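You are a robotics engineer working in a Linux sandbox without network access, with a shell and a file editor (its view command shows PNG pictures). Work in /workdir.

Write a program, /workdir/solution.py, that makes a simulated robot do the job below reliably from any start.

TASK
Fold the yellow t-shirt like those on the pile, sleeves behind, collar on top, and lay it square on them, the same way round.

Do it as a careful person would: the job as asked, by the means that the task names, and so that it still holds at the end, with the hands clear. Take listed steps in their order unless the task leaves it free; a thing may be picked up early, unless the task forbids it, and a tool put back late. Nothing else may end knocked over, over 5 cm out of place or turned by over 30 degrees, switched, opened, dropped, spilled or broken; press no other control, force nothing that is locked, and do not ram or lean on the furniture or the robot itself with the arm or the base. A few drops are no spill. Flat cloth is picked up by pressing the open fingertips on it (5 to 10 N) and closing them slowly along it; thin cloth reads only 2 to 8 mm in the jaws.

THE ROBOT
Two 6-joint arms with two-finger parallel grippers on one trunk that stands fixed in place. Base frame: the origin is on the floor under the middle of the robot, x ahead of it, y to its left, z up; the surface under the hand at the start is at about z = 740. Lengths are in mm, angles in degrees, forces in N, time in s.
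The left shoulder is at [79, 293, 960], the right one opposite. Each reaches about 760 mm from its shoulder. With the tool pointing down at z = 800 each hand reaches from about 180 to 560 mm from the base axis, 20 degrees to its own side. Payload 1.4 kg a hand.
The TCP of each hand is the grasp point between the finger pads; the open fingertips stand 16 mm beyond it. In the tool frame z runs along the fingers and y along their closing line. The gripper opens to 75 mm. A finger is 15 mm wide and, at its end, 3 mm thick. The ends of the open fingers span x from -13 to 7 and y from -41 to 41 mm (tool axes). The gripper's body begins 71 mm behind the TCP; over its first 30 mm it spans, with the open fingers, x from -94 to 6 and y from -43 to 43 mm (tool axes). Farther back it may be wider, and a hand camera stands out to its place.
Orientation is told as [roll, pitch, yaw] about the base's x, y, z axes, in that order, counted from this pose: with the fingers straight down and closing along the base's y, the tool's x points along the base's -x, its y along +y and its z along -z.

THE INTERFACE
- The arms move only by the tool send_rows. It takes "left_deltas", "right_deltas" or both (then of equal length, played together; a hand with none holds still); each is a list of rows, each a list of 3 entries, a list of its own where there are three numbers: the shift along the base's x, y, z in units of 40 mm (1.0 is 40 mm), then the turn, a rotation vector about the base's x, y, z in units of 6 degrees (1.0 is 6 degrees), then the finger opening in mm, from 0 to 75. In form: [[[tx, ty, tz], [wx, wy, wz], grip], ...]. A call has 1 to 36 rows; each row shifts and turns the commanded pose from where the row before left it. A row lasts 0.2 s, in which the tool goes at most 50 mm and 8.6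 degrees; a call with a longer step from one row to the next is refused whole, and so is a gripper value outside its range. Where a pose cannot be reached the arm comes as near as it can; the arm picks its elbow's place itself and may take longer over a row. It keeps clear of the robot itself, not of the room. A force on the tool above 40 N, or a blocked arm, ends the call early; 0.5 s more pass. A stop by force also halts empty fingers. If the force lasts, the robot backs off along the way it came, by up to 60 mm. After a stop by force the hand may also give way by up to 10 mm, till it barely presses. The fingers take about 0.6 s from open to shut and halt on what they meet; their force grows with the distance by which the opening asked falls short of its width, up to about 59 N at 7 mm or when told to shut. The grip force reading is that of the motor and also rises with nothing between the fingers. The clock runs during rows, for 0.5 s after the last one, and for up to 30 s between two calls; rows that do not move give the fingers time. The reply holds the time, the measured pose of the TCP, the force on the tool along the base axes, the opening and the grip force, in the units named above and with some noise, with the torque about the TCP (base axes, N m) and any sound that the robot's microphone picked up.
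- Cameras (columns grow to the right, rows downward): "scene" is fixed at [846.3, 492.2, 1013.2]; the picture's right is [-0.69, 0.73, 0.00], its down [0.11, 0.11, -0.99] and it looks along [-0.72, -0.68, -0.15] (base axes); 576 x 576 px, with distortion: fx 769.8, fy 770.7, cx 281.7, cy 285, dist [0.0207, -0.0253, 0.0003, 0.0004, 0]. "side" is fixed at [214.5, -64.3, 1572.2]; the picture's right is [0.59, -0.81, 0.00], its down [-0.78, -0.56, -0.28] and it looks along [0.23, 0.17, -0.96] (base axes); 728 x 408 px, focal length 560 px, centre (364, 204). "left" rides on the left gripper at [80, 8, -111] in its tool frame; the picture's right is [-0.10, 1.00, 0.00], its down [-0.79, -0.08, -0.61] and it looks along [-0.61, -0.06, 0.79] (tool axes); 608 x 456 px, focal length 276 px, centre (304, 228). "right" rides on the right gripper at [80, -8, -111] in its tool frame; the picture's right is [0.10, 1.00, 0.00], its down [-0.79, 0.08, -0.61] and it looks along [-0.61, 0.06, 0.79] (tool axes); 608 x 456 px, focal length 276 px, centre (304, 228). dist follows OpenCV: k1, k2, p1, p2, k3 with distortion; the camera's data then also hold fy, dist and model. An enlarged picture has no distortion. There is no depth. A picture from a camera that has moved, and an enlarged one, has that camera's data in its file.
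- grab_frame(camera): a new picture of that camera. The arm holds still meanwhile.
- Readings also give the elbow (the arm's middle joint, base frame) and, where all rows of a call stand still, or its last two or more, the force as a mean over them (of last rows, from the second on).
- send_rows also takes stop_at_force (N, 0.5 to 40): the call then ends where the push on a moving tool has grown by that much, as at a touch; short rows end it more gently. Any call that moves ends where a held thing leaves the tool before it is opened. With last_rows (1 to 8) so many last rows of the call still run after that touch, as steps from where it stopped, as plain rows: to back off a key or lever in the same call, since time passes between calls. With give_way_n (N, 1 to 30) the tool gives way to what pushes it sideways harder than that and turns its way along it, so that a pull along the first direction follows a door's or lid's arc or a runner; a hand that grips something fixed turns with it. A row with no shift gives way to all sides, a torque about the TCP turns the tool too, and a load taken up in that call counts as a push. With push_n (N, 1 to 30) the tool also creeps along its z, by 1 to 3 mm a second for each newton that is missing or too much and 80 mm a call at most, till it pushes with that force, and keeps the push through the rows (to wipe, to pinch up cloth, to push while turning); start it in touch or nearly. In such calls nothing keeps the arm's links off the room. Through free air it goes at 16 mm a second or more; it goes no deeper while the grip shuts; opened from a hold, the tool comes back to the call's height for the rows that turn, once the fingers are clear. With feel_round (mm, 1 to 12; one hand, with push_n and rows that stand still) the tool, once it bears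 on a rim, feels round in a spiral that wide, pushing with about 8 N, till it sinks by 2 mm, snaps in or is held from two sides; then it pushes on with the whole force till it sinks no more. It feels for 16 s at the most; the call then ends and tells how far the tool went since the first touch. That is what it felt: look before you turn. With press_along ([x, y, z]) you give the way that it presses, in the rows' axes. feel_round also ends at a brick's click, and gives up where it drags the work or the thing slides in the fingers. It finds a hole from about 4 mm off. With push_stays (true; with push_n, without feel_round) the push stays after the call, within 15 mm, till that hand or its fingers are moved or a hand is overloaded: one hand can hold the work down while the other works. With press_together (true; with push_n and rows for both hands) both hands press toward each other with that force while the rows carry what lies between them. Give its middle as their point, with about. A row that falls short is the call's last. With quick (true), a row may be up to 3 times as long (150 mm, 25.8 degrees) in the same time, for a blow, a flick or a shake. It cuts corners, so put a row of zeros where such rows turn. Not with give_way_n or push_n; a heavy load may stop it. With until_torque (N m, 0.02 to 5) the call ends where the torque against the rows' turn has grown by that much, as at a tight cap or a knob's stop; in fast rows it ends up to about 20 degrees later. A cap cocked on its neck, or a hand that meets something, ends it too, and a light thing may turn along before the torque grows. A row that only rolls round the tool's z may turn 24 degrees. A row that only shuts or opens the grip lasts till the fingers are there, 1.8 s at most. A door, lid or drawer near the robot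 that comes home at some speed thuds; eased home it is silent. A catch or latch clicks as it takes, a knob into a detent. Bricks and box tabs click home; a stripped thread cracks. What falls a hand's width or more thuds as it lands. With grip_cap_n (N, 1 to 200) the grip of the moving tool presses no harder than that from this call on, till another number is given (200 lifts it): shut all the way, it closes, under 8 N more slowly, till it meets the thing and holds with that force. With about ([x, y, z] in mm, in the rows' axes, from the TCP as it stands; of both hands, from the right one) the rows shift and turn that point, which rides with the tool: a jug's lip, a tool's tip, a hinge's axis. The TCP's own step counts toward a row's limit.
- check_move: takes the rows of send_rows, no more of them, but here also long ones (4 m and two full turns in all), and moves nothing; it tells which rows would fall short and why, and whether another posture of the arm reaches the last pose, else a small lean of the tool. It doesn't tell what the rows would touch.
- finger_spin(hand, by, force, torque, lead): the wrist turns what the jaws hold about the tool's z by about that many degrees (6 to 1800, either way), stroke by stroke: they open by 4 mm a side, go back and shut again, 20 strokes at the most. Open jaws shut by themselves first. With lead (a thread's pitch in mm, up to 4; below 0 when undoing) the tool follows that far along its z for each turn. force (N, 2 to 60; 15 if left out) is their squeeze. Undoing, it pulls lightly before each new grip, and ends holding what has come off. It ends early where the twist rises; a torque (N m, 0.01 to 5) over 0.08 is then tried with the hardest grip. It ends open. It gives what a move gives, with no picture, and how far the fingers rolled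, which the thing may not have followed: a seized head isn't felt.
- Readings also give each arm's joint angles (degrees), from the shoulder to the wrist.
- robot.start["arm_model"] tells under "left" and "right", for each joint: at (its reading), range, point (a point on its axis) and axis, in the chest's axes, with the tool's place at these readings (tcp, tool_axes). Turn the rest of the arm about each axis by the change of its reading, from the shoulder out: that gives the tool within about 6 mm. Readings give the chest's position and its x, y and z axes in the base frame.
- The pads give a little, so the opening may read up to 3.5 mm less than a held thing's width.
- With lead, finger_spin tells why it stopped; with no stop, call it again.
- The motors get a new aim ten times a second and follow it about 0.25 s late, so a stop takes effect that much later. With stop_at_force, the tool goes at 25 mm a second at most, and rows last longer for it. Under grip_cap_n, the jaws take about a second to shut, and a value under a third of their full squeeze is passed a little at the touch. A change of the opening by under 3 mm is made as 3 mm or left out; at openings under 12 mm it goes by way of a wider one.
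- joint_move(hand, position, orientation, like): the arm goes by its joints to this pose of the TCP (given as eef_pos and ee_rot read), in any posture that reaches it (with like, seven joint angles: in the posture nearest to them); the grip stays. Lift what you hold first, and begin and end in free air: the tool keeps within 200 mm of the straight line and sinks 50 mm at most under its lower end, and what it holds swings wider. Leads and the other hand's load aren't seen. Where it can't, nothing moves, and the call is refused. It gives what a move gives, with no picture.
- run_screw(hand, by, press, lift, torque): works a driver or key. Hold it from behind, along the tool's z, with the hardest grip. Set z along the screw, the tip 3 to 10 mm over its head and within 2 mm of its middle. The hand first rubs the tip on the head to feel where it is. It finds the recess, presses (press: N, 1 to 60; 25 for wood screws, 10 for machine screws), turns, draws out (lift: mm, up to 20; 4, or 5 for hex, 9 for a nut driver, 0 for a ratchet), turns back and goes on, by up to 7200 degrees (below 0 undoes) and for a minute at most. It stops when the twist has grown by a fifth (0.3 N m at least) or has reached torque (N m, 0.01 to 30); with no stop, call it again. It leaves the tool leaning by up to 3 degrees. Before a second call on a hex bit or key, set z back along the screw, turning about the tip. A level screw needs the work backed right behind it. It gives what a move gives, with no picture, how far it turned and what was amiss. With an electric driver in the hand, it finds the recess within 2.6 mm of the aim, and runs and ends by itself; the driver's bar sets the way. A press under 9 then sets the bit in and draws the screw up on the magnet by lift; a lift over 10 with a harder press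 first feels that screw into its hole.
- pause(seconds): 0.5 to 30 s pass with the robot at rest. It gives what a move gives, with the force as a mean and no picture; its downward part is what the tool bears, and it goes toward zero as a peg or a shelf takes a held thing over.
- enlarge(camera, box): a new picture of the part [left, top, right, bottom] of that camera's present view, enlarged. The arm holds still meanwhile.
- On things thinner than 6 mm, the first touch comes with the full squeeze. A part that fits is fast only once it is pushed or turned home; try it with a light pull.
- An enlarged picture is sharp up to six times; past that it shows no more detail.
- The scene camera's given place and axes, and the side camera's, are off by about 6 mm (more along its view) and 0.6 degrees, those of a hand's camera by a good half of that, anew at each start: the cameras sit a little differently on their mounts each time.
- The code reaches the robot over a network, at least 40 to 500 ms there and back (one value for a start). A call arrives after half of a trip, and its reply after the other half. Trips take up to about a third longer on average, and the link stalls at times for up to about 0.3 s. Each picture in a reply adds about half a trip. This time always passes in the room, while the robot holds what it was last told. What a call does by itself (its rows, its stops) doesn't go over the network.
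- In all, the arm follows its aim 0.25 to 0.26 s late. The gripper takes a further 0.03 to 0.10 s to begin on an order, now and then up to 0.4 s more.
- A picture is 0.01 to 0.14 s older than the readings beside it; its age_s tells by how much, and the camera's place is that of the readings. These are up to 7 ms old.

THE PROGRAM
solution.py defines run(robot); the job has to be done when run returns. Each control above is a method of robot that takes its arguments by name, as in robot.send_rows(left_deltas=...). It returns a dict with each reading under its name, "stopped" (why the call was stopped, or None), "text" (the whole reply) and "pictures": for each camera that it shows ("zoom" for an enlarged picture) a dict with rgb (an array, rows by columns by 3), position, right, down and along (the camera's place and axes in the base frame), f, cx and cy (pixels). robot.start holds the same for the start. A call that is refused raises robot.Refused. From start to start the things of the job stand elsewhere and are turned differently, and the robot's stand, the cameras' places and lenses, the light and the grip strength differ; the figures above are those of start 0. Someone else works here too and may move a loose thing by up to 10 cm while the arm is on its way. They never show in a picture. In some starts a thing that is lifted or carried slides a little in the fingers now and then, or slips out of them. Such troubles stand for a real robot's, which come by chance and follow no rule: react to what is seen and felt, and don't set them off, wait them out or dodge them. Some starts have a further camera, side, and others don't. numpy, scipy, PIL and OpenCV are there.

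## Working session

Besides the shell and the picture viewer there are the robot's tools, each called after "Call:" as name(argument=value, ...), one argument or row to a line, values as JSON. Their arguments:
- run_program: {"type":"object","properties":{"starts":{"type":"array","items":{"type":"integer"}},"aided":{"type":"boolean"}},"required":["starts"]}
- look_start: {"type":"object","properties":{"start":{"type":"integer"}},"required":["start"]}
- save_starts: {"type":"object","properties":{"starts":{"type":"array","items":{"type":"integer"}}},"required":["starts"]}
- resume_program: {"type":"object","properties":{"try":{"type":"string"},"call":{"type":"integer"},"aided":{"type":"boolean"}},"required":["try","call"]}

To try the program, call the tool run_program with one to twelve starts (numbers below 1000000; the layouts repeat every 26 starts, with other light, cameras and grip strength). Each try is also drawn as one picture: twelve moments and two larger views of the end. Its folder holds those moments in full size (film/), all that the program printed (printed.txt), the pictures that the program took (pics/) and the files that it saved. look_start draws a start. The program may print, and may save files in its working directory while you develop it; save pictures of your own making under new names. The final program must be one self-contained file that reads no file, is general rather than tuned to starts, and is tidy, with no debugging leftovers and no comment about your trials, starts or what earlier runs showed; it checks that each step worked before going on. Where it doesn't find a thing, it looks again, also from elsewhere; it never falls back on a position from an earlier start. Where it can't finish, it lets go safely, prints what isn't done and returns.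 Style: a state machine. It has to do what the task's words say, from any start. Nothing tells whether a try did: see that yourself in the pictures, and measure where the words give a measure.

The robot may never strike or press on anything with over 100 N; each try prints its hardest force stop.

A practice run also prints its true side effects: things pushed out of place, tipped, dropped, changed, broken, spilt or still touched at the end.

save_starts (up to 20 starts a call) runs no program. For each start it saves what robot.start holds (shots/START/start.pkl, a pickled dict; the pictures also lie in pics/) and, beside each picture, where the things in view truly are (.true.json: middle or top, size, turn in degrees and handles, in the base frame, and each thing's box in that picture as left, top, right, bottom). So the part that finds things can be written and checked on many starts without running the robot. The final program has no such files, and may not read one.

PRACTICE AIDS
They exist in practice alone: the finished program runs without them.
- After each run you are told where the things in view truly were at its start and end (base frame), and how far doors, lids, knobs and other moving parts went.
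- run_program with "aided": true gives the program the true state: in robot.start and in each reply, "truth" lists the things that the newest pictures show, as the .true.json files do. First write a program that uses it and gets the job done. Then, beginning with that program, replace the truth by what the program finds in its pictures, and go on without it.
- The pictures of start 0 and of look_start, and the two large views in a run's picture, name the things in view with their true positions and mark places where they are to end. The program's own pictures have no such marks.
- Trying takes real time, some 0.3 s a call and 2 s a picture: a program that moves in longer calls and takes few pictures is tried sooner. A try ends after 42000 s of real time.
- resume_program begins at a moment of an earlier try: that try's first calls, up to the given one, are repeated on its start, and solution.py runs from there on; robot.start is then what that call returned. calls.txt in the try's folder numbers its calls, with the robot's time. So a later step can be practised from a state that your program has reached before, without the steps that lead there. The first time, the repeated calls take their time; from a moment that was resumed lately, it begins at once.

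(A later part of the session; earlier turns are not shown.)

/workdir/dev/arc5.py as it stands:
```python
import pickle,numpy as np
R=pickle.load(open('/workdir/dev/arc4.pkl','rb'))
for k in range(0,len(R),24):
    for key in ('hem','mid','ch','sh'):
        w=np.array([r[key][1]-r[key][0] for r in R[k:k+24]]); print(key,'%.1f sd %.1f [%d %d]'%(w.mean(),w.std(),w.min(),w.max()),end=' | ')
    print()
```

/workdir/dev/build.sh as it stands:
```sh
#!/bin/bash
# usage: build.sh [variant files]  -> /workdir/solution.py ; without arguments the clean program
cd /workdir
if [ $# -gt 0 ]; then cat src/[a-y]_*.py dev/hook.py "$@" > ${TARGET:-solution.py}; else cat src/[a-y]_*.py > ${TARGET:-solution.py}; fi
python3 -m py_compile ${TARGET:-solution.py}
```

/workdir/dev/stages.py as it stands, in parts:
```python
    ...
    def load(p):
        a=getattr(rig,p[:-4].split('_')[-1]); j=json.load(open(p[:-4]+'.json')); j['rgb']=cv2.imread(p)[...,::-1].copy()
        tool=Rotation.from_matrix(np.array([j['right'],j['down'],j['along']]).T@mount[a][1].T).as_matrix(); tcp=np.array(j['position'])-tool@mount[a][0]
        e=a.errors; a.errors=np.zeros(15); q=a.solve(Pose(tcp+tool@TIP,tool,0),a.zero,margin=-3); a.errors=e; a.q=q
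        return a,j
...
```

Call:
run_program(
  starts=[3024,3025,3026,3027,3028,3029,3030,3031,3032,3033,3034,3035],
)

```text
start 3024: the program ran to its end; ended at 414 s after 341 calls; force stops 0; side effects: none; picture: runs/076_start3024/film.png
truly, at the start (base frame, mm): yellow t-shirt middle [476.0, 73.0, 742.0], its own corners (two of the hem, then the upper outer ends) [[313.0, -161.0, 742.0], [202.0, 153.0, 742.0], [500.0, 349.0, 743.0], [668.0, -126.0, 743.0]], the middle of its top edge [667.0, 141.0, 742.0], 100% lying open; folded yellow t-shirt middle [367.0, -401.0, 792.0], turned -103.0 degrees; folded yellow t-shirt middle [368.0, -414.0, 771.0], turned -102.0 degrees; folded yellow t-shirt middle [374.0, -408.0, 750.0], turned -105.0 degrees
truly, at the end (base frame, mm): yellow t-shirt middle [358.0, -394.0, 817.0], its own corners (two of the hem, then the upper outer ends) [[447.0, -401.0, 813.0], [405.0, -455.0, 818.0], [394.0, -428.0, 807.0], [358.0, -406.0, 808.0]], the middle of its top edge [465.0, -428.0, 805.0], 29% lying open; folded yellow t-shirt middle [367.0, -401.0, 792.0], turned -103.0 degrees; folded yellow t-shirt middle [368.0, -414.0, 771.0], turned -102.0 degrees; folded yellow t-shirt middle [374.0, -408.0, 750.0], turned -105.0 degrees
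Trouble in lay_on: the jaws do not hold all layers of the shirt
The shirt lies folded on the pile.

start 3025: the program ran to its end; ended at 478 s after 305 calls; force stops 0; side effects: none; picture: runs/076_start3025/film.png
truly, at the start (base frame, mm): yellow t-shirt middle [453.0, 81.0, 742.0], its own corners (two of the hem, then the upper outer ends) [[288.0, -152.0, 742.0], [180.0, 163.0, 742.0], [479.0, 357.0, 743.0], [644.0, -120.0, 743.0]], the middle of its top edge [644.0, 147.0, 742.0], 100% lying open; folded yellow t-shirt middle [415.0, -349.0, 792.0], turned -107.0 degrees; folded yellow t-shirt middle [415.0, -359.0, 771.0], turned -106.0 degrees; folded yellow t-shirt middle [422.0, -353.0, 750.0], turned -108.0 degrees
truly, at the end (base frame, mm): yellow t-shirt middle [399.0, -348.0, 815.0], its own corners (two of the hem, then the upper outer ends) [[480.0, -365.0, 813.0], [448.0, -419.0, 815.0], [424.0, -344.0, 817.0], [414.0, -386.0, 816.0]], the middle of its top edge [513.0, -369.0, 804.0], 30% lying open; folded yellow t-shirt middle [415.0, -349.0, 792.0], turned -107.0 degrees; folded yellow t-shirt middle [415.0, -359.0, 771.0], turned -106.0 degrees; folded yellow t-shirt middle [422.0, -353.0, 750.0], turned -108.0 degrees
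The shirt lies folded on the pile.

start 3026: the program ran to its end; ended at 326 s after 276 calls; force stops 0; side effects: none; picture: runs/076_start3026/film.png
truly, at the start (base frame, mm): yellow t-shirt middle [490.0, 60.0, 742.0], its own corners (two of the hem, then the upper outer ends) [[323.0, -171.0, 742.0], [218.0, 145.0, 742.0], [519.0, 336.0, 743.0], [678.0, -143.0, 743.0]], the middle of its top edge [682.0, 124.0, 742.0], 100% lying open; folded yellow t-shirt middle [399.0, -400.0, 792.0], turned -95.0 degrees; folded yellow t-shirt middle [402.0, -410.0, 771.0], turned -94.0 degrees; folded yellow t-shirt middle [407.0, -407.0, 750.0], turned -97.0 degrees
truly, at the end (base frame, mm): yellow t-shirt middle [384.0, -397.0, 816.0], its own corners (two of the hem, then the upper outer ends) [[466.0, -385.0, 819.0], [466.0, -426.0, 818.0], [392.0, -369.0, 812.0], [405.0, -439.0, 816.0]], the middle of its top edge [493.0, -412.0, 804.0], 27% lying open; folded yellow t-shirt middle [399.0, -400.0, 792.0], turned -95.0 degrees; folded yellow t-shirt middle [402.0, -410.0, 771.0], turned -94.0 degrees; folded yellow t-shirt middle [407.0, -407.0, 750.0], turned -97.0 degrees
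The shirt lies folded on the pile.

start 3027: the program ran to its end; ended at 316 s after 275 calls; force stops 0; side effects: none; picture: runs/076_start3027/film.png
truly, at the start (base frame, mm): yellow t-shirt middle [465.0, 112.0, 742.0], its own corners (two of the hem, then the upper outer ends) [[192.0, 28.0, 742.0], [298.0, 344.0, 742.0], [654.0, 315.0, 743.0], [493.0, -164.0, 743.0]], the middle of its top edge [657.0, 48.0, 742.0], 100% lying open; folded yellow t-shirt middle [384.0, -370.0, 792.0], turned -81.0 degrees; folded yellow t-shirt middle [390.0, -371.0, 771.0], turned -79.0 degrees; folded yellow t-shirt middle [395.0, -364.0, 750.0], turned -82.0 degrees
truly, at the end (base frame, mm): yellow t-shirt middle [376.0, -380.0, 815.0], its own corners (two of the hem, then the upper outer ends) [[463.0, -347.0, 812.0], [456.0, -380.0, 817.0], [395.0, -372.0, 812.0], [408.0, -404.0, 817.0]], the middle of its top edge [487.0, -362.0, 804.0], 28% lying open; folded yellow t-shirt middle [384.0, -370.0, 792.0], turned -81.0 degrees; folded yellow t-shirt middle [390.0, -371.0, 771.0], turned -79.0 degrees; folded yellow t-shirt middle [395.0, -364.0, 750.0], turned -82.0 degrees
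The shirt lies folded on the pile.

start 3028: the program ran to its end; ended at 414 s after 305 calls; force stops 0; side effects: none; picture: runs/076_start3028/film.png
truly, at the start (base frame, mm): yellow t-shirt middle [498.0, -28.0, 742.0], its own corners (two of the hem, then the upper outer ends) [[225.0, -112.0, 742.0], [331.0, 203.0, 742.0], [687.0, 175.0, 743.0], [527.0, -304.0, 743.0]], the middle of its top edge [690.0, -92.0, 742.0], 100% lying open; folded yellow t-shirt middle [357.0, -497.0, 792.0], turned -101.0 degrees; folded yellow t-shirt middle [358.0, -511.0, 771.0], turned -100.0 degrees; folded yellow t-shirt middle [365.0, -505.0, 750.0], turned -102.0 degrees
truly, at the end (base frame, mm): yellow t-shirt middle [342.0, -497.0, 816.0], its own corners (two of the hem, then the upper outer ends) [[446.0, -465.0, 811.0], [421.0, -521.0, 820.0], [334.0, -527.0, 814.0], [327.0, -394.0, 801.0]], the middle of its top edge [444.0, -541.0, 815.0], 27% lying open; folded yellow t-shirt middle [357.0, -497.0, 792.0], turned -101.0 degrees; folded yellow t-shirt middle [358.0, -511.0, 771.0], turned -100.0 degrees; folded yellow t-shirt middle [365.0, -505.0, 750.0], turned -102.0 degrees
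Not done: the folded shirt does not lie square on the pile.

start 3029: the program ran to its end; ended at 340 s after 304 calls; force stops 0; side effects: none; picture: runs/076_start3029/film.png
truly, at the start (base frame, mm): yellow t-shirt middle [487.0, 62.0, 742.0], its own corners (two of the hem, then the upper outer ends) [[233.0, -67.0, 742.0], [284.0, 262.0, 742.0], [640.0, 294.0, 743.0], [561.0, -205.0, 743.0]], the middle of its top edge [687.0, 31.0, 742.0], 100% lying open; folded yellow t-shirt middle [371.0, -384.0, 792.0], turned -90.0 degrees; folded yellow t-shirt middle [377.0, -390.0, 771.0], turned -88.0 degrees; folded yellow t-shirt middle [380.0, -386.0, 750.0], turned -91.0 degrees
truly, at the end (base frame, mm): yellow t-shirt middle [363.0, -385.0, 815.0], its own corners (two of the hem, then the upper outer ends) [[430.0, -380.0, 811.0], [421.0, -422.0, 811.0], [404.0, -345.0, 812.0], [417.0, -386.0, 813.0]], the middle of its top edge [476.0, -383.0, 804.0], 30% lying open; folded yellow t-shirt middle [371.0, -384.0, 792.0], turned -90.0 degrees; folded yellow t-shirt middle [377.0, -390.0, 771.0], turned -88.0 degrees; folded yellow t-shirt middle [380.0, -386.0, 750.0], turned -91.0 degrees
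The shirt lies folded on the pile.

start 3030: the program ran to its end; ended at 526 s after 370 calls; force stops 0; side effects: none; picture: runs/076_start3030/film.png
truly, at the start (base frame, mm): yellow t-shirt middle [513.0, 156.0, 742.0], its own corners (two of the hem, then the upper outer ends) [[299.0, -33.0, 742.0], [266.0, 298.0, 742.0], [602.0, 418.0, 743.0], [652.0, -84.0, 743.0]], the middle of its top edge [715.0, 176.0, 742.0], 100% lying open; folded yellow t-shirt middle [519.0, -361.0, 792.0], turned -97.0 degrees; folded yellow t-shirt middle [522.0, -372.0, 771.0], turned -95.0 degrees; folded yellow t-shirt middle [528.0, -369.0, 750.0], turned -98.0 degrees
truly, at the end (base frame, mm): yellow t-shirt middle [503.0, -361.0, 815.0], its own corners (two of the hem, then the upper outer ends) [[595.0, -360.0, 811.0], [575.0, -398.0, 818.0], [512.0, -341.0, 811.0], [529.0, -390.0, 826.0]], the middle of its top edge [609.0, -389.0, 804.0], 28% lying open; folded yellow t-shirt middle [519.0, -361.0, 792.0], turned -97.0 degrees; folded yellow t-shirt middle [522.0, -372.0, 771.0], turned -95.0 degrees; folded yellow t-shirt middle [528.0, -369.0, 750.0], turned -98.0 degrees
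Trouble in lay_on: the jaws do not hold all layers of the shirt
The shirt lies folded on the pile.

start 3031: the program ran to its end; ended at 423 s after 373 calls; force stops 0; side effects: none; picture: runs/076_start3031/film.png
truly, at the start (base frame, mm): yellow t-shirt middle [441.0, -20.0, 742.0], its own corners (two of the hem, then the upper outer ends) [[193.0, -161.0, 742.0], [228.0, 170.0, 742.0], [581.0, 219.0, 743.0], [529.0, -283.0, 743.0]], the middle of its top edge [643.0, -41.0, 742.0], 100% lying open; folded yellow t-shirt middle [388.0, -470.0, 792.0], turned -91.0 degrees; folded yellow t-shirt middle [393.0, -477.0, 771.0], turned -90.0 degrees; folded yellow t-shirt middle [397.0, -473.0, 750.0], turned -92.0 degrees
truly, at the end (base frame, mm): yellow t-shirt middle [379.0, -463.0, 813.0], its own corners (two of the hem, then the upper outer ends) [[465.0, -477.0, 816.0], [436.0, -515.0, 818.0], [422.0, -455.0, 812.0], [435.0, -452.0, 813.0]], the middle of its top edge [492.0, -443.0, 805.0], 31% lying open; folded yellow t-shirt middle [388.0, -470.0, 792.0], turned -91.0 degrees; folded yellow t-shirt middle [393.0, -477.0, 771.0], turned -90.0 degrees; folded yellow t-shirt middle [397.0, -473.0, 750.0], turned -92.0 degrees
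Trouble in lay_on: the jaws do not hold all layers of the shirt
The shirt lies folded on the pile.

start 3032: the program ran to its end; ended at 453 s after 373 calls; force stops 0; side effects: none; picture: runs/076_start3032/film.png
truly, at the start (base frame, mm): yellow t-shirt middle [520.0, 83.0, 742.0], its own corners (two of the hem, then the upper outer ends) [[281.0, -73.0, 742.0], [297.0, 260.0, 742.0], [646.0, 330.0, 743.0], [623.0, -175.0, 743.0]], the middle of its top edge [723.0, 73.0, 742.0], 100% lying open; folded yellow t-shirt middle [421.0, -392.0, 792.0], turned -121.0 degrees; folded yellow t-shirt middle [418.0, -396.0, 771.0], turned -120.0 degrees
truly, at the end (base frame, mm): yellow t-shirt middle [415.0, -379.0, 817.0], its own corners (two of the hem, then the upper outer ends) [[490.0, -408.0, 812.0], [454.0, -450.0, 814.0], [446.0, -370.0, 811.0], [442.0, -410.0, 813.0]], the middle of its top edge [504.0, -448.0, 804.0], 29% lying open; folded yellow t-shirt middle [421.0, -392.0, 792.0], turned -121.0 degrees; folded yellow t-shirt middle [418.0, -396.0, 771.0], turned -120.0 degrees; folded yellow t-shirt middle [426.0, -394.0, 750.0], turned -122.0 degrees
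Trouble in lay_on: the jaws do not hold all layers of the shirt
The shirt lies folded on the pile.

start 3033: the program ran to its end; ended at 335 s after 302 calls; force stops 0; side effects: none; picture: runs/076_start3033/film.png
truly, at the start (base frame, mm): yellow t-shirt middle [503.0, 83.0, 742.0], its own corners (two of the hem, then the upper outer ends) [[287.0, -103.0, 742.0], [258.0, 229.0, 742.0], [596.0, 344.0, 743.0], [639.0, -159.0, 743.0]], the middle of its top edge [705.0, 100.0, 742.0], 100% lying open; folded yellow t-shirt middle [433.0, -355.0, 792.0], turned -112.0 degrees; folded yellow t-shirt middle [432.0, -362.0, 771.0], turned -111.0 degrees; folded yellow t-shirt middle [439.0, -357.0, 750.0], turned -114.0 degrees
truly, at the end (base frame, mm): yellow t-shirt middle [421.0, -351.0, 815.0], its own corners (two of the hem, then the upper outer ends) [[505.0, -365.0, 812.0], [473.0, -402.0, 815.0], [398.0, -401.0, 811.0], [456.0, -378.0, 814.0]], the middle of its top edge [528.0, -396.0, 804.0], 29% lying open; folded yellow t-shirt middle [433.0, -355.0, 792.0], turned -112.0 degrees; folded yellow t-shirt middle [432.0, -362.0, 771.0], turned -111.0 degrees; folded yellow t-shirt middle [439.0, -357.0, 750.0], turned -114.0 degrees
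The shirt lies folded on the pile.

start 3034: the program ran to its end; ended at 388 s after 299 calls; force stops 0; side effects: none; picture: runs/076_start3034/film.png
truly, at the start (base frame, mm): yellow t-shirt middle [536.0, 105.0, 742.0], its own corners (two of the hem, then the upper outer ends) [[315.0, -75.0, 742.0], [295.0, 258.0, 742.0], [636.0, 364.0, 743.0], [666.0, -140.0, 743.0]], the middle of its top edge [739.0, 117.0, 742.0], 100% lying open; folded yellow t-shirt middle [435.0, -304.0, 792.0], turned -106.0 degrees; folded yellow t-shirt middle [435.0, -315.0, 771.0], turned -105.0 degrees; folded yellow t-shirt middle [442.0, -309.0, 750.0], turned -108.0 degrees
truly, at the end (base frame, mm): yellow t-shirt middle [415.0, -306.0, 814.0], its own corners (two of the hem, then the upper outer ends) [[506.0, -324.0, 812.0], [489.0, -339.0, 815.0], [427.0, -268.0, 815.0], [436.0, -348.0, 816.0]], the middle of its top edge [525.0, -330.0, 804.0], 28% lying open; folded yellow t-shirt middle [435.0, -304.0, 792.0], turned -106.0 degrees; folded yellow t-shirt middle [435.0, -315.0, 771.0], turned -105.0 degrees; folded yellow t-shirt middle [442.0, -309.0, 750.0], turned -108.0 degrees
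The shirt lies folded on the pile.

start 3035: the program ran to its end; ended at 303 s after 268 calls; force stops 0; side effects: none; picture: runs/076_start3035/film.png
truly, at the start (base frame, mm): yellow t-shirt middle [496.0, -42.0, 742.0], its own corners (two of the hem, then the upper outer ends) [[243.0, -173.0, 742.0], [291.0, 156.0, 742.0], [646.0, 191.0, 743.0], [573.0, -308.0, 743.0]], the middle of its top edge [697.0, -71.0, 742.0], 100% lying open; folded yellow t-shirt middle [491.0, -580.0, 792.0], turned -74.0 degrees; folded yellow t-shirt middle [497.0, -584.0, 771.0], turned -73.0 degrees
truly, at the end (base frame, mm): yellow t-shirt middle [481.0, -590.0, 815.0], its own corners (two of the hem, then the upper outer ends) [[557.0, -525.0, 812.0], [561.0, -587.0, 815.0], [531.0, -641.0, 814.0], [519.0, -622.0, 823.0]], the middle of its top edge [584.0, -549.0, 804.0], 27% lying open; folded yellow t-shirt middle [491.0, -580.0, 792.0], turned -74.0 degrees; folded yellow t-shirt middle [497.0, -584.0, 771.0], turned -73.0 degrees; folded yellow t-shirt middle [501.0, -575.0, 750.0], turned -76.0 degrees
The shirt lies folded on the pile.
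```

Call:
save_starts(
  starts=[3024,3025,3026,3027,3028,3029,3030,3031,3032,3033,3034,3035],
)

```text
shots/3024: start.pkl, pics/000_scene.true.json, pics/000_right.true.json, pics/000_left.true.json, pics/000_side.true.json
shots/3025: start.pkl, pics/000_scene.true.json, pics/000_right.true.json, pics/000_left.true.json, pics/000_side.true.json
shots/3026: start.pkl, pics/000_scene.true.json, pics/000_right.true.json, pics/000_left.true.json, pics/000_side.true.json
shots/3027: start.pkl, pics/000_scene.true.json, pics/000_right.true.json, pics/000_left.true.json, pics/000_side.true.json
shots/3028: start.pkl, pics/000_scene.true.json, pics/000_right.true.json, pics/000_left.true.json, pics/000_side.true.json
shots/3029: start.pkl, pics/000_scene.true.json, pics/000_right.true.json, pics/000_left.true.json, pics/000_side.true.json
shots/3030: start.pkl, pics/000_scene.true.json, pics/000_right.true.json, pics/000_left.true.json, pics/000_side.true.json
shots/3031: start.pkl, pics/000_scene.true.json, pics/000_right.true.json, pics/000_left.true.json, pics/000_side.true.json
shots/3032: start.pkl, pics/000_scene.true.json, pics/000_right.true.json, pics/000_left.true.json, pics/000_side.true.json
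shots/3033: start.pkl, pics/000_scene.true.json, pics/000_right.true.json, pics/000_left.true.json, pics/000_side.true.json
shots/3034: start.pkl, pics/000_scene.true.json, pics/000_right.true.json, pics/000_left.true.json, pics/000_side.true.json
shots/3035: start.pkl, pics/000_scene.true.json, pics/000_right.true.json, pics/000_left.true.json, pics/000_side.true.json
```

```bash
cd /workdir && python3 dev/meas.py $(ls runs | grep start3024 | cut -c1-3)
```

```text
3024 pile 215x178 folded 219x184 | beyond pile (near far right left) [-2  4 12 16] | print off [ 9 -1 29]
3025 pile 216x180 folded 221x192 | beyond pile (near far right left) [ 4  8  8 24] | print off [ 6  4 29]
3026 pile 216x180 folded 226x184 | beyond pile (near far right left) [ 4  2  2 10] | print off [ 4 -5 31]
3027 pile 216x182 folded 223x184 | beyond pile (near far right left) [ 0  8 24  2] | print off [  9 -10  31]
3028 pile 214x178 folded 211x174 | beyond pile (near far right left) [ 4 -4 18 16] | print off [ -2 -28  33]
3029 pile 215x178 folded 232x182 | beyond pile (near far right left) [ 2 10 10 18] | print off [21 -1 32]
3030 pile 214x178 folded 218x184 | beyond pile (near far right left) [ 4  4 12 34] | print off [-1 -8 28]
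3031 pile 215x180 folded 224x182 | beyond pile (near far right left) [ 2 10 16 32] | print off [ 8 13 28]
3032 pile 215x178 folded 225x182 | beyond pile (near far right left) [-2  6  0 36] | print off [10 -2 30]
3033 pile 218x178 folded 227x186 | beyond pile (near far right left) [ 4 10  0 28] | print off [ 8 -1 27]
3034 pile 216x180 folded 219x184 | beyond pile (near far right left) [8 0 2 8] | print off [-2 -6 30]
3035 pile 216x178 folded 217x186 | beyond pile (near far right left) [ 4  6 24  4] | print off [ 3 -5 30]
```

View /workdir/dev/v.jpg

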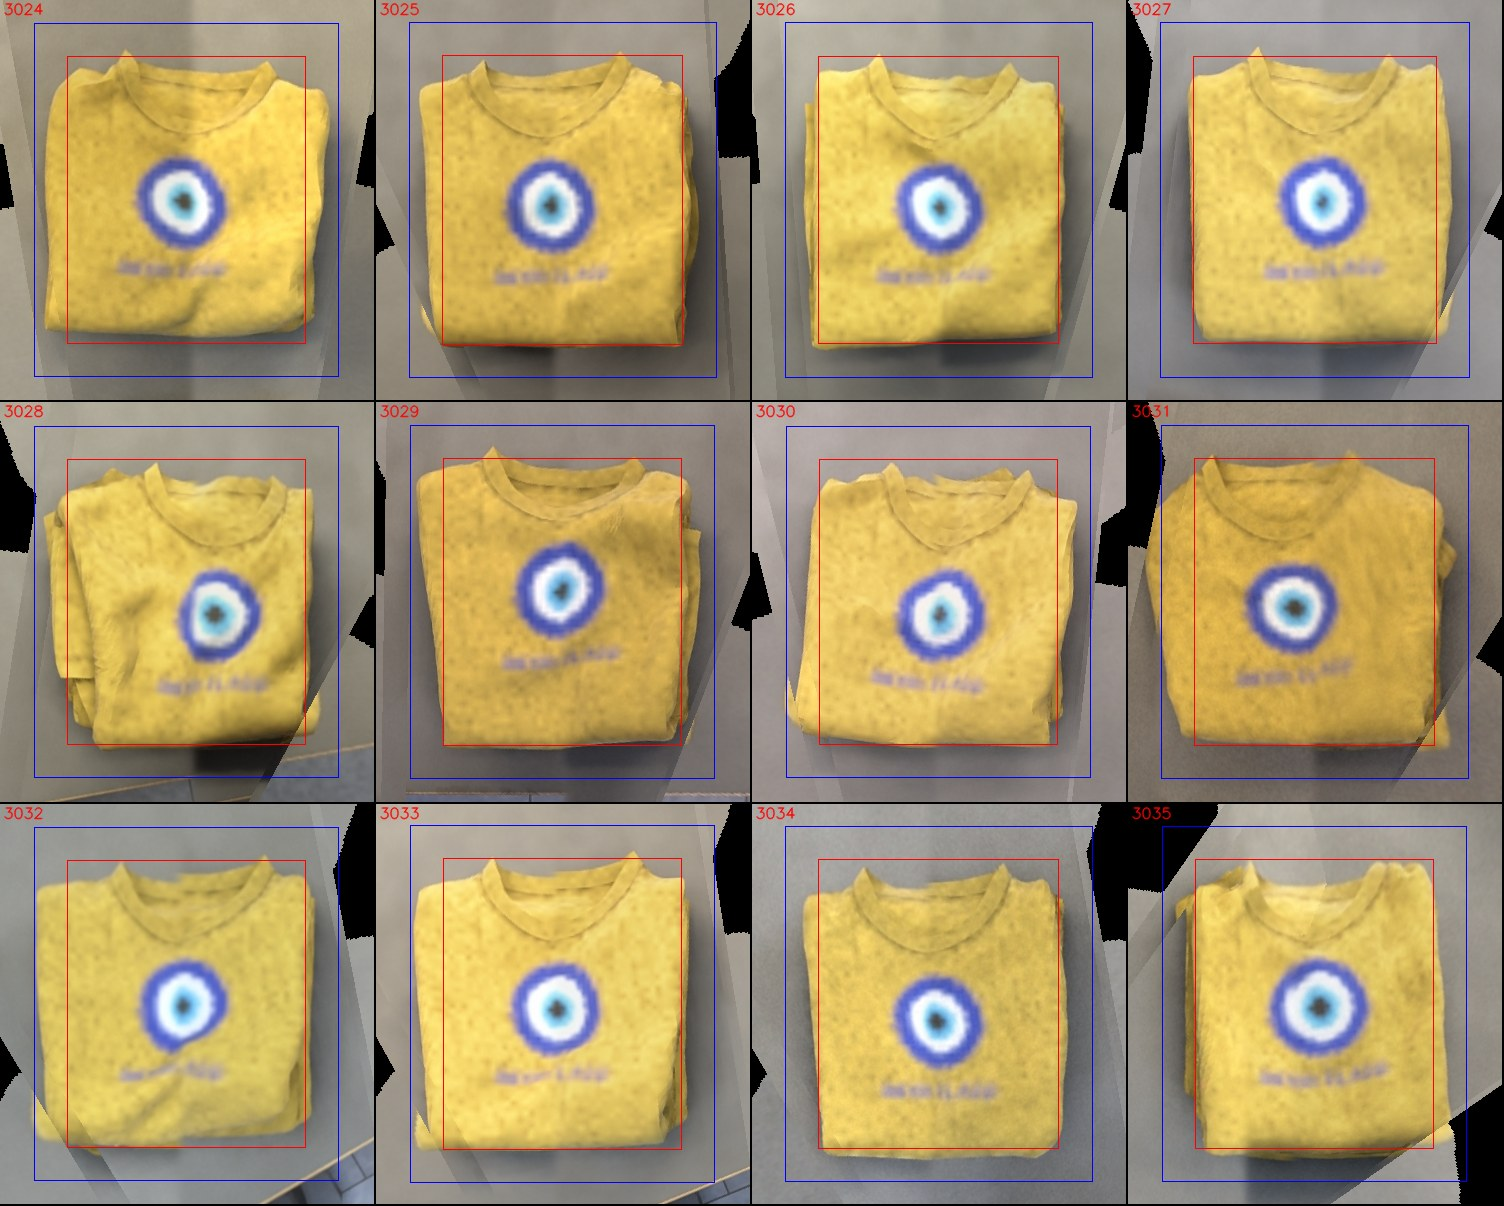

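```bash
cd /workdir && cp dev/src_069/*.py src/ && dev/build.sh && cmp solution.py dev/solution_069.py; mv dev/arc/* dev/arc_old/; python3 dev/arc.py 076; python3 dev/arc4.py >/dev/null 2>&1; python3 dev/arc5.py; python3 - <<'E'
import pickle
for r in pickle.load(open('/workdir/dev/arc4.pkl','rb')): print(r['n'],*['%s %d'%(k,r[k][1]-r[k][0]) for k in ('hem','mid','ch','sh')],'cc',r['cc'])
E
python3 dev/stages.py 076:3028 076:3031 076:3032
```

```text
hem 162.1 sd 7.6 [150 178] | mid 175.7 sd 7.3 [156 184] | ch 178.6 sd 5.9 [162 186] | sh 180.8 sd 8.4 [162 198] | 
3024 hem 158 mid 182 ch 180 sh 184 cc -9.0
3025 hem 162 mid 178 ch 184 sh 188 cc -7.0
3026 hem 174 mid 184 ch 182 sh 176 cc 1.0
3027 hem 154 mid 172 ch 177 sh 182 cc 1.0
3028 hem 150 mid 156 ch 162 sh 162 cc 1.0
3029 hem 160 mid 170 ch 178 sh 180 cc 0.0
3030 hem 166 mid 182 ch 186 sh 188 cc 3.0
3031 hem 178 mid 182 ch 184 sh 198 cc 1.0
3032 hem 159 mid 178 ch 180 sh 182 cc 0.0
3033 hem 156 mid 172 ch 176 sh 178 cc 0.0
3034 hem 164 mid 176 ch 178 sh 178 cc -1.0
3035 hem 164 mid 176 ch 176 sh 174 cc 1.0
```

View /workdir/dev/v.jpg

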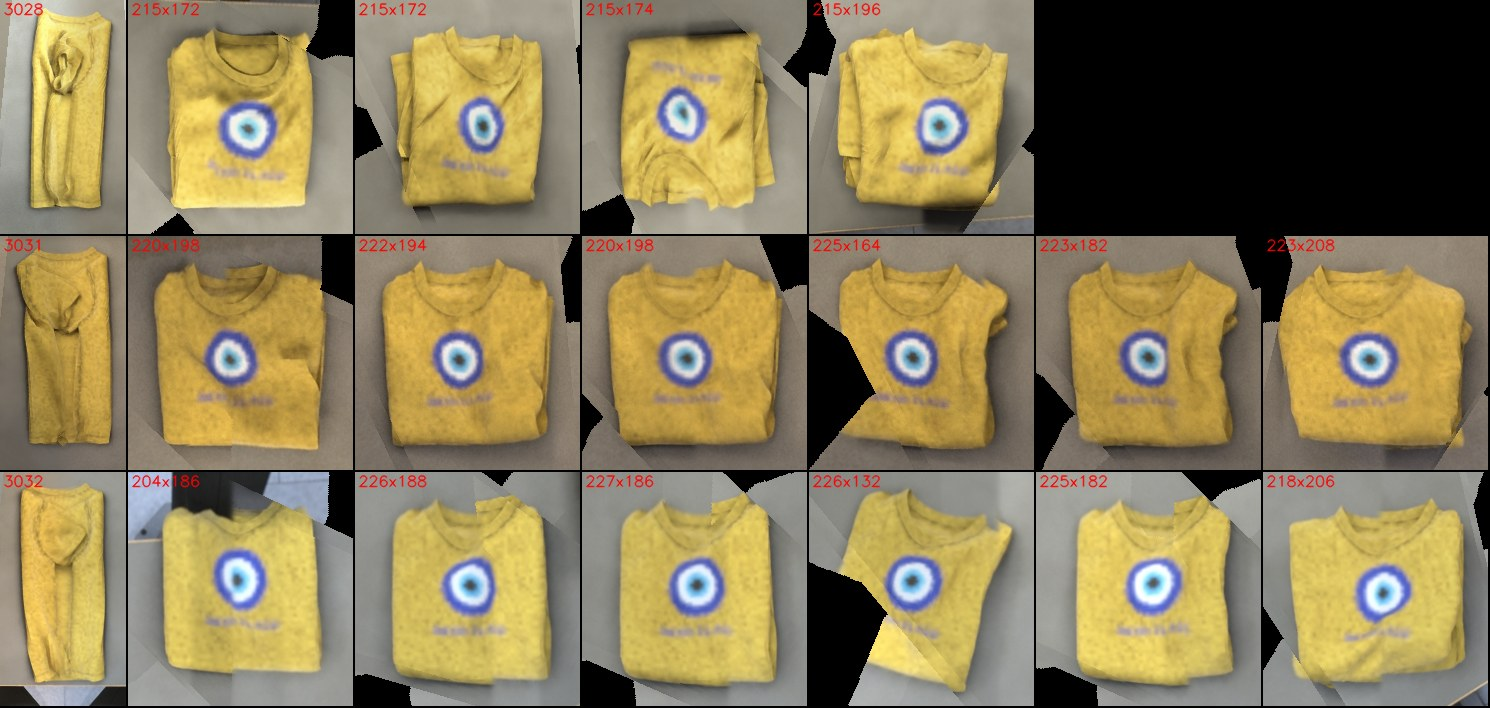

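Call:
run_program(
  starts=[3050,3051,3052,3053,3054,3055,3056,3057,3058,3059,3060,3061],
)

```text
start 3050: the program ran to its end; ended at 323 s after 273 calls; force stops 0; side effects: none; picture: runs/078_start3050/film.png
truly, at the start (base frame, mm): yellow t-shirt middle [476.0, 73.0, 742.0], its own corners (two of the hem, then the upper outer ends) [[313.0, -161.0, 742.0], [202.0, 153.0, 742.0], [500.0, 349.0, 743.0], [668.0, -126.0, 743.0]], the middle of its top edge [667.0, 141.0, 742.0], 100% lying open; folded yellow t-shirt middle [367.0, -401.0, 792.0], turned -103.0 degrees; folded yellow t-shirt middle [368.0, -414.0, 771.0], turned -102.0 degrees; folded yellow t-shirt middle [374.0, -408.0, 750.0], turned -105.0 degrees
truly, at the end (base frame, mm): yellow t-shirt middle [355.0, -400.0, 814.0], its own corners (two of the hem, then the upper outer ends) [[443.0, -403.0, 811.0], [426.0, -451.0, 810.0], [368.0, -418.0, 807.0], [342.0, -395.0, 807.0]], the middle of its top edge [467.0, -425.0, 804.0], 28% lying open; folded yellow t-shirt middle [367.0, -401.0, 792.0], turned -103.0 degrees; folded yellow t-shirt middle [368.0, -414.0, 771.0], turned -102.0 degrees; folded yellow t-shirt middle [374.0, -408.0, 750.0], turned -105.0 degrees
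The shirt lies folded on the pile.

start 3051: the program ran to its end; ended at 451 s after 306 calls; force stops 0; side effects: none; picture: runs/078_start3051/film.png
truly, at the start (base frame, mm): yellow t-shirt middle [453.0, 81.0, 742.0], its own corners (two of the hem, then the upper outer ends) [[289.0, -152.0, 742.0], [179.0, 163.0, 742.0], [479.0, 357.0, 743.0], [644.0, -120.0, 743.0]], the middle of its top edge [644.0, 148.0, 742.0], 100% lying open; folded yellow t-shirt middle [415.0, -348.0, 792.0], turned -107.0 degrees; folded yellow t-shirt middle [415.0, -359.0, 771.0], turned -106.0 degrees; folded yellow t-shirt middle [422.0, -353.0, 750.0], turned -108.0 degrees
truly, at the end (base frame, mm): yellow t-shirt middle [404.0, -345.0, 814.0], its own corners (two of the hem, then the upper outer ends) [[486.0, -360.0, 811.0], [476.0, -407.0, 812.0], [425.0, -336.0, 810.0], [426.0, -309.0, 811.0]], the middle of its top edge [511.0, -383.0, 804.0], 30% lying open; folded yellow t-shirt middle [415.0, -348.0, 792.0], turned -107.0 degrees; folded yellow t-shirt middle [415.0, -359.0, 771.0], turned -106.0 degrees; folded yellow t-shirt middle [422.0, -353.0, 750.0], turned -108.0 degrees
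The shirt lies folded on the pile.

start 3052: the program ran to its end; ended at 374 s after 272 calls; force stops 0; side effects: none; picture: runs/078_start3052/film.png
truly, at the start (base frame, mm): yellow t-shirt middle [490.0, 60.0, 742.0], its own corners (two of the hem, then the upper outer ends) [[323.0, -171.0, 742.0], [218.0, 145.0, 742.0], [519.0, 336.0, 743.0], [678.0, -143.0, 743.0]], the middle of its top edge [682.0, 124.0, 742.0], 100% lying open; folded yellow t-shirt middle [399.0, -400.0, 792.0], turned -95.0 degrees; folded yellow t-shirt middle [402.0, -410.0, 771.0], turned -94.0 degrees; folded yellow t-shirt middle [407.0, -407.0, 750.0], turned -97.0 degrees
truly, at the end (base frame, mm): yellow t-shirt middle [393.0, -389.0, 816.0], its own corners (two of the hem, then the upper outer ends) [[483.0, -369.0, 812.0], [467.0, -441.0, 819.0], [422.0, -405.0, 807.0], [392.0, -381.0, 807.0]], the middle of its top edge [503.0, -404.0, 804.0], 29% lying open; folded yellow t-shirt middle [399.0, -401.0, 792.0], turned -95.0 degrees; folded yellow t-shirt middle [402.0, -410.0, 771.0], turned -94.0 degrees; folded yellow t-shirt middle [407.0, -407.0, 750.0], turned -97.0 degrees
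The shirt lies folded on the pile.

start 3053: the program ran to its end; ended at 341 s after 277 calls; force stops 0; side effects: none; picture: runs/078_start3053/film.png
truly, at the start (base frame, mm): yellow t-shirt middle [465.0, 112.0, 742.0], its own corners (two of the hem, then the upper outer ends) [[192.0, 28.0, 742.0], [298.0, 344.0, 742.0], [654.0, 315.0, 743.0], [493.0, -164.0, 743.0]], the middle of its top edge [657.0, 47.0, 742.0], 100% lying open; folded yellow t-shirt middle [383.0, -370.0, 792.0], turned -81.0 degrees; folded yellow t-shirt middle [390.0, -371.0, 771.0], turned -79.0 degrees; folded yellow t-shirt middle [394.0, -364.0, 750.0], turned -82.0 degrees
truly, at the end (base frame, mm): yellow t-shirt middle [374.0, -378.0, 814.0], its own corners (two of the hem, then the upper outer ends) [[458.0, -334.0, 812.0], [455.0, -393.0, 816.0], [374.0, -361.0, 809.0], [402.0, -397.0, 821.0]], the middle of its top edge [484.0, -358.0, 804.0], 29% lying open; folded yellow t-shirt middle [384.0, -370.0, 792.0], turned -81.0 degrees; folded yellow t-shirt middle [390.0, -371.0, 771.0], turned -79.0 degrees; folded yellow t-shirt middle [394.0, -364.0, 750.0], turned -82.0 degrees
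The shirt lies folded on the pile.

start 3054: the program ran to its end; ended at 312 s after 272 calls; force stops 0; side effects: none; picture: runs/078_start3054/film.png
truly, at the start (base frame, mm): yellow t-shirt middle [498.0, -28.0, 742.0], its own corners (two of the hem, then the upper outer ends) [[225.0, -112.0, 742.0], [331.0, 203.0, 742.0], [687.0, 175.0, 743.0], [527.0, -304.0, 743.0]], the middle of its top edge [690.0, -92.0, 742.0], 100% lying open; folded yellow t-shirt middle [357.0, -497.0, 792.0], turned -101.0 degrees; folded yellow t-shirt middle [358.0, -511.0, 771.0], turned -100.0 degrees; folded yellow t-shirt middle [365.0, -505.0, 750.0], turned -102.0 degrees
truly, at the end (base frame, mm): yellow t-shirt middle [343.0, -509.0, 816.0], its own corners (two of the hem, then the upper outer ends) [[429.0, -496.0, 814.0], [407.0, -566.0, 815.0], [345.0, -484.0, 810.0], [368.0, -562.0, 825.0]], the middle of its top edge [458.0, -532.0, 804.0], 28% lying open; folded yellow t-shirt middle [357.0, -497.0, 792.0], turned -101.0 degrees; folded yellow t-shirt middle [358.0, -511.0, 771.0], turned -100.0 degrees; folded yellow t-shirt middle [365.0, -505.0, 750.0], turned -102.0 degrees
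The shirt lies folded on the pile.

start 3055: the program ran to its end; ended at 398 s after 302 calls; force stops 0; side effects: none; picture: runs/078_start3055/film.png
truly, at the start (base frame, mm): yellow t-shirt middle [487.0, 62.0, 742.0], its own corners (two of the hem, then the upper outer ends) [[233.0, -67.0, 742.0], [284.0, 262.0, 742.0], [639.0, 294.0, 743.0], [562.0, -205.0, 743.0]], the middle of its top edge [687.0, 31.0, 742.0], 100% lying open; folded yellow t-shirt middle [371.0, -384.0, 792.0], turned -90.0 degrees; folded yellow t-shirt middle [378.0, -390.0, 771.0], turned -88.0 degrees; folded yellow t-shirt middle [381.0, -385.0, 750.0], turned -91.0 degrees
truly, at the end (base frame, mm): yellow t-shirt middle [366.0, -388.0, 814.0], its own corners (two of the hem, then the upper outer ends) [[440.0, -376.0, 811.0], [430.0, -413.0, 815.0], [395.0, -350.0, 811.0], [410.0, -418.0, 821.0]], the middle of its top edge [482.0, -376.0, 804.0], 29% lying open; folded yellow t-shirt middle [371.0, -384.0, 792.0], turned -90.0 degrees; folded yellow t-shirt middle [378.0, -390.0, 771.0], turned -88.0 degrees; folded yellow t-shirt middle [381.0, -385.0, 750.0], turned -91.0 degrees
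The shirt lies folded on the pile.

start 3056: the program ran to its end; ended at 348 s after 301 calls; force stops 0; side effects: none; picture: runs/078_start3056/film.png
truly, at the start (base frame, mm): yellow t-shirt middle [513.0, 156.0, 742.0], its own corners (two of the hem, then the upper outer ends) [[299.0, -33.0, 742.0], [266.0, 298.0, 742.0], [602.0, 418.0, 743.0], [652.0, -84.0, 743.0]], the middle of its top edge [715.0, 176.0, 742.0], 100% lying open; folded yellow t-shirt middle [519.0, -360.0, 792.0], turned -97.0 degrees; folded yellow t-shirt middle [522.0, -372.0, 771.0], turned -95.0 degrees; folded yellow t-shirt middle [528.0, -368.0, 750.0], turned -98.0 degrees
truly, at the end (base frame, mm): yellow t-shirt middle [505.0, -367.0, 815.0], its own corners (two of the hem, then the upper outer ends) [[604.0, -339.0, 811.0], [588.0, -419.0, 820.0], [519.0, -346.0, 807.0], [525.0, -410.0, 816.0]], the middle of its top edge [609.0, -388.0, 807.0], 28% lying open; folded yellow t-shirt middle [519.0, -361.0, 792.0], turned -97.0 degrees; folded yellow t-shirt middle [522.0, -372.0, 771.0], turned -95.0 degrees; folded yellow t-shirt middle [528.0, -368.0, 750.0], turned -98.0 degrees
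The shirt lies folded on the pile.

start 3057: the program ran to its end; ended at 411 s after 328 calls; force stops 0; side effects: none; picture: runs/078_start3057/film.png
truly, at the start (base frame, mm): yellow t-shirt middle [441.0, -20.0, 742.0], its own corners (two of the hem, then the upper outer ends) [[193.0, -161.0, 742.0], [228.0, 170.0, 742.0], [581.0, 219.0, 743.0], [529.0, -283.0, 743.0]], the middle of its top edge [643.0, -41.0, 742.0], 100% lying open; folded yellow t-shirt middle [388.0, -470.0, 792.0], turned -91.0 degrees; folded yellow t-shirt middle [393.0, -477.0, 771.0], turned -90.0 degrees; folded yellow t-shirt middle [397.0, -473.0, 750.0], turned -92.0 degrees
truly, at the end (base frame, mm): yellow t-shirt middle [380.0, -481.0, 814.0], its own corners (two of the hem, then the upper outer ends) [[472.0, -474.0, 811.0], [462.0, -524.0, 810.0], [394.0, -461.0, 816.0], [410.0, -510.0, 817.0]], the middle of its top edge [488.0, -474.0, 808.0], 29% lying open; folded yellow t-shirt middle [388.0, -470.0, 792.0], turned -91.0 degrees; folded yellow t-shirt middle [393.0, -477.0, 771.0], turned -90.0 degrees; folded yellow t-shirt middle [397.0, -473.0, 750.0], turned -92.0 degrees
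The shirt lies folded on the pile.

start 3058: the program ran to its end; ended at 487 s after 366 calls; force stops 0; side effects: none; picture: runs/078_start3058/film.png
truly, at the start (base frame, mm): yellow t-shirt middle [520.0, 83.0, 742.0], its own corners (two of the hem, then the upper outer ends) [[281.0, -73.0, 742.0], [297.0, 260.0, 742.0], [646.0, 330.0, 743.0], [623.0, -175.0, 743.0]], the middle of its top edge [723.0, 73.0, 742.0], 100% lying open; folded yellow t-shirt middle [421.0, -392.0, 792.0], turned -121.0 degrees; folded yellow t-shirt middle [418.0, -396.0, 771.0], turned -120.0 degrees; folded yellow t-shirt middle [426.0, -394.0, 750.0], turned -122.0 degrees
truly, at the end (base frame, mm): yellow t-shirt middle [407.0, -386.0, 816.0], its own corners (two of the hem, then the upper outer ends) [[492.0, -405.0, 811.0], [455.0, -458.0, 815.0], [425.0, -364.0, 811.0], [408.0, -425.0, 815.0]], the middle of its top edge [504.0, -444.0, 804.0], 28% lying open; folded yellow t-shirt middle [421.0, -392.0, 792.0], turned -121.0 degrees; folded yellow t-shirt middle [418.0, -396.0, 771.0], turned -120.0 degrees; folded yellow t-shirt middle [426.0, -394.0, 750.0], turned -122.0 degrees
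Trouble in lay_on: the jaws do not hold all layers of the shirt
The shirt lies folded on the pile.

start 3059: the program ran to its end; ended at 370 s after 304 calls; force stops 0; side effects: none; picture: runs/078_start3059/film.png
truly, at the start (base frame, mm): yellow t-shirt middle [503.0, 83.0, 742.0], its own corners (two of the hem, then the upper outer ends) [[287.0, -103.0, 742.0], [258.0, 229.0, 742.0], [596.0, 344.0, 743.0], [639.0, -159.0, 743.0]], the middle of its top edge [705.0, 100.0, 742.0], 100% lying open; folded yellow t-shirt middle [433.0, -355.0, 792.0], turned -112.0 degrees; folded yellow t-shirt middle [432.0, -362.0, 771.0], turned -111.0 degrees; folded yellow t-shirt middle [439.0, -357.0, 750.0], turned -114.0 degrees
truly, at the end (base frame, mm): yellow t-shirt middle [422.0, -351.0, 814.0], its own corners (two of the hem, then the upper outer ends) [[512.0, -367.0, 812.0], [482.0, -406.0, 816.0], [451.0, -343.0, 810.0], [439.0, -341.0, 825.0]], the middle of its top edge [528.0, -395.0, 804.0], 31% lying open; folded yellow t-shirt middle [432.0, -356.0, 792.0], turned -112.0 degrees; folded yellow t-shirt middle [432.0, -362.0, 771.0], turned -111.0 degrees; folded yellow t-shirt middle [439.0, -357.0, 750.0], turned -114.0 degrees
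The shirt lies folded on the pile.

start 3060: the program ran to its end; ended at 456 s after 299 calls; force stops 0; side effects: none; picture: runs/078_start3060/film.png
truly, at the start (base frame, mm): yellow t-shirt middle [536.0, 106.0, 742.0], its own corners (two of the hem, then the upper outer ends) [[315.0, -74.0, 742.0], [295.0, 258.0, 742.0], [636.0, 364.0, 743.0], [666.0, -139.0, 743.0]], the middle of its top edge [738.0, 118.0, 742.0], 100% lying open; folded yellow t-shirt middle [435.0, -304.0, 792.0], turned -106.0 degrees; folded yellow t-shirt middle [435.0, -315.0, 771.0], turned -105.0 degrees; folded yellow t-shirt middle [442.0, -309.0, 750.0], turned -108.0 degrees
truly, at the end (base frame, mm): yellow t-shirt middle [419.0, -300.0, 815.0], its own corners (two of the hem, then the upper outer ends) [[510.0, -309.0, 812.0], [475.0, -362.0, 817.0], [440.0, -263.0, 811.0], [440.0, -335.0, 814.0]], the middle of its top edge [528.0, -323.0, 804.0], 28% lying open; folded yellow t-shirt middle [435.0, -304.0, 792.0], turned -106.0 degrees; folded yellow t-shirt middle [435.0, -315.0, 771.0], turned -105.0 degrees; folded yellow t-shirt middle [442.0, -309.0, 750.0], turned -108.0 degrees
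The shirt lies folded on the pile.

start 3061: the program ran to its end; ended at 363 s after 303 calls; force stops 0; side effects: none; picture: runs/078_start3061/film.png
truly, at the start (base frame, mm): yellow t-shirt middle [496.0, -42.0, 742.0], its own corners (two of the hem, then the upper outer ends) [[243.0, -173.0, 742.0], [291.0, 156.0, 742.0], [646.0, 191.0, 743.0], [573.0, -308.0, 743.0]], the middle of its top edge [697.0, -71.0, 742.0], 100% lying open; folded yellow t-shirt middle [491.0, -580.0, 792.0], turned -74.0 degrees; folded yellow t-shirt middle [497.0, -584.0, 771.0], turned -73.0 degrees; folded yellow t-shirt middle [501.0, -575.0, 750.0], turned -76.0 degrees
truly, at the end (base frame, mm): yellow t-shirt middle [475.0, -576.0, 815.0], its own corners (two of the hem, then the upper outer ends) [[554.0, -536.0, 812.0], [559.0, -588.0, 812.0], [524.0, -636.0, 812.0], [456.0, -571.0, 815.0]], the middle of its top edge [581.0, -545.0, 804.0], 28% lying open; folded yellow t-shirt middle [491.0, -581.0, 792.0], turned -74.0 degrees; folded yellow t-shirt middle [497.0, -584.0, 771.0], turned -73.0 degrees; folded yellow t-shirt middle [501.0, -575.0, 750.0], turned -76.0 degrees
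The shirt lies folded on the pile.
```

Call:
save_starts(
  starts=[3050,3051,3052,3053,3054,3055,3056,3057,3058,3059,3060,3061],
)

```text
shots/3050: start.pkl, pics/000_scene.true.json, pics/000_right.true.json, pics/000_left.true.json, pics/000_side.true.json
shots/3051: start.pkl, pics/000_scene.true.json, pics/000_right.true.json, pics/000_left.true.json, pics/000_side.true.json
shots/3052: start.pkl, pics/000_scene.true.json, pics/000_right.true.json, pics/000_left.true.json, pics/000_side.true.json
shots/3053: start.pkl, pics/000_scene.true.json, pics/000_right.true.json, pics/000_left.true.json, pics/000_side.true.json
shots/3054: start.pkl, pics/000_scene.true.json, pics/000_right.true.json, pics/000_left.true.json, pics/000_side.true.json
shots/3055: start.pkl, pics/000_scene.true.json, pics/000_right.true.json, pics/000_left.true.json, pics/000_side.true.json
shots/3056: start.pkl, pics/000_scene.true.json, pics/000_right.true.json, pics/000_left.true.json, pics/000_side.true.json
shots/3057: start.pkl, pics/000_scene.true.json, pics/000_right.true.json, pics/000_left.true.json, pics/000_side.true.json
shots/3058: start.pkl, pics/000_scene.true.json, pics/000_right.true.json, pics/000_left.true.json, pics/000_side.true.json
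shots/3059: start.pkl, pics/000_scene.true.json, pics/000_right.true.json, pics/000_left.true.json, pics/000_side.true.json
shots/3060: start.pkl, pics/000_scene.true.json, pics/000_right.true.json, pics/000_left.true.json, pics/000_side.true.json
shots/3061: start.pkl, pics/000_scene.true.json, pics/000_right.true.json, pics/000_left.true.json, pics/000_side.true.json
```

```bash
cd /workdir && python3 dev/meas.py $(ls runs | grep start3050 | cut -c1-3)
```

```text
3050 pile 215x180 folded 225x186 | beyond pile (near far right left) [ 2  8 10  4] | print off [ 7 -2 30]
3051 pile 216x180 folded 220x196 | beyond pile (near far right left) [ 0  8  6 24] | print off [ 5 -6 28]
3052 pile 216x180 folded 217x194 | beyond pile (near far right left) [-2  8  0 24] | print off [11  3 32]
3053 pile 216x182 folded 220x188 | beyond pile (near far right left) [ 2  2 30  6] | print off [ 5 -9 29]
3054 pile 214x180 folded 225x178 | beyond pile (near far right left) [ 2 14 38  2] | print off [ 16 -14  30]
3055 pile 216x180 folded 222x192 | beyond pile (near far right left) [-2 16 22 14] | print off [18 -1 30]
3056 pile 214x182 folded 214x190 | beyond pile (near far right left) [ 0  0 10  6] | print off [ -2 -10  31]
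3057 pile 217x182 folded 212x194 | beyond pile (near far right left) [ 0  6 32  8] | print off [ 6 -6 30]
3058 pile 215x178 folded 222x182 | beyond pile (near far right left) [ 8  6  0 26] | print off [ 3 -5 26]
3059 pile 219x182 folded 220x192 | beyond pile (near far right left) [ 2  6  6 26] | print off [ 7 -7 31]
3060 pile 213x178 folded 218x186 | beyond pile (near far right left) [ 8  6  0 22] | print off [ 1  0 29]
3061 pile 221x182 folded 218x186 | beyond pile (near far right left) [10  2  6 22] | print off [ 5  2 26]
```

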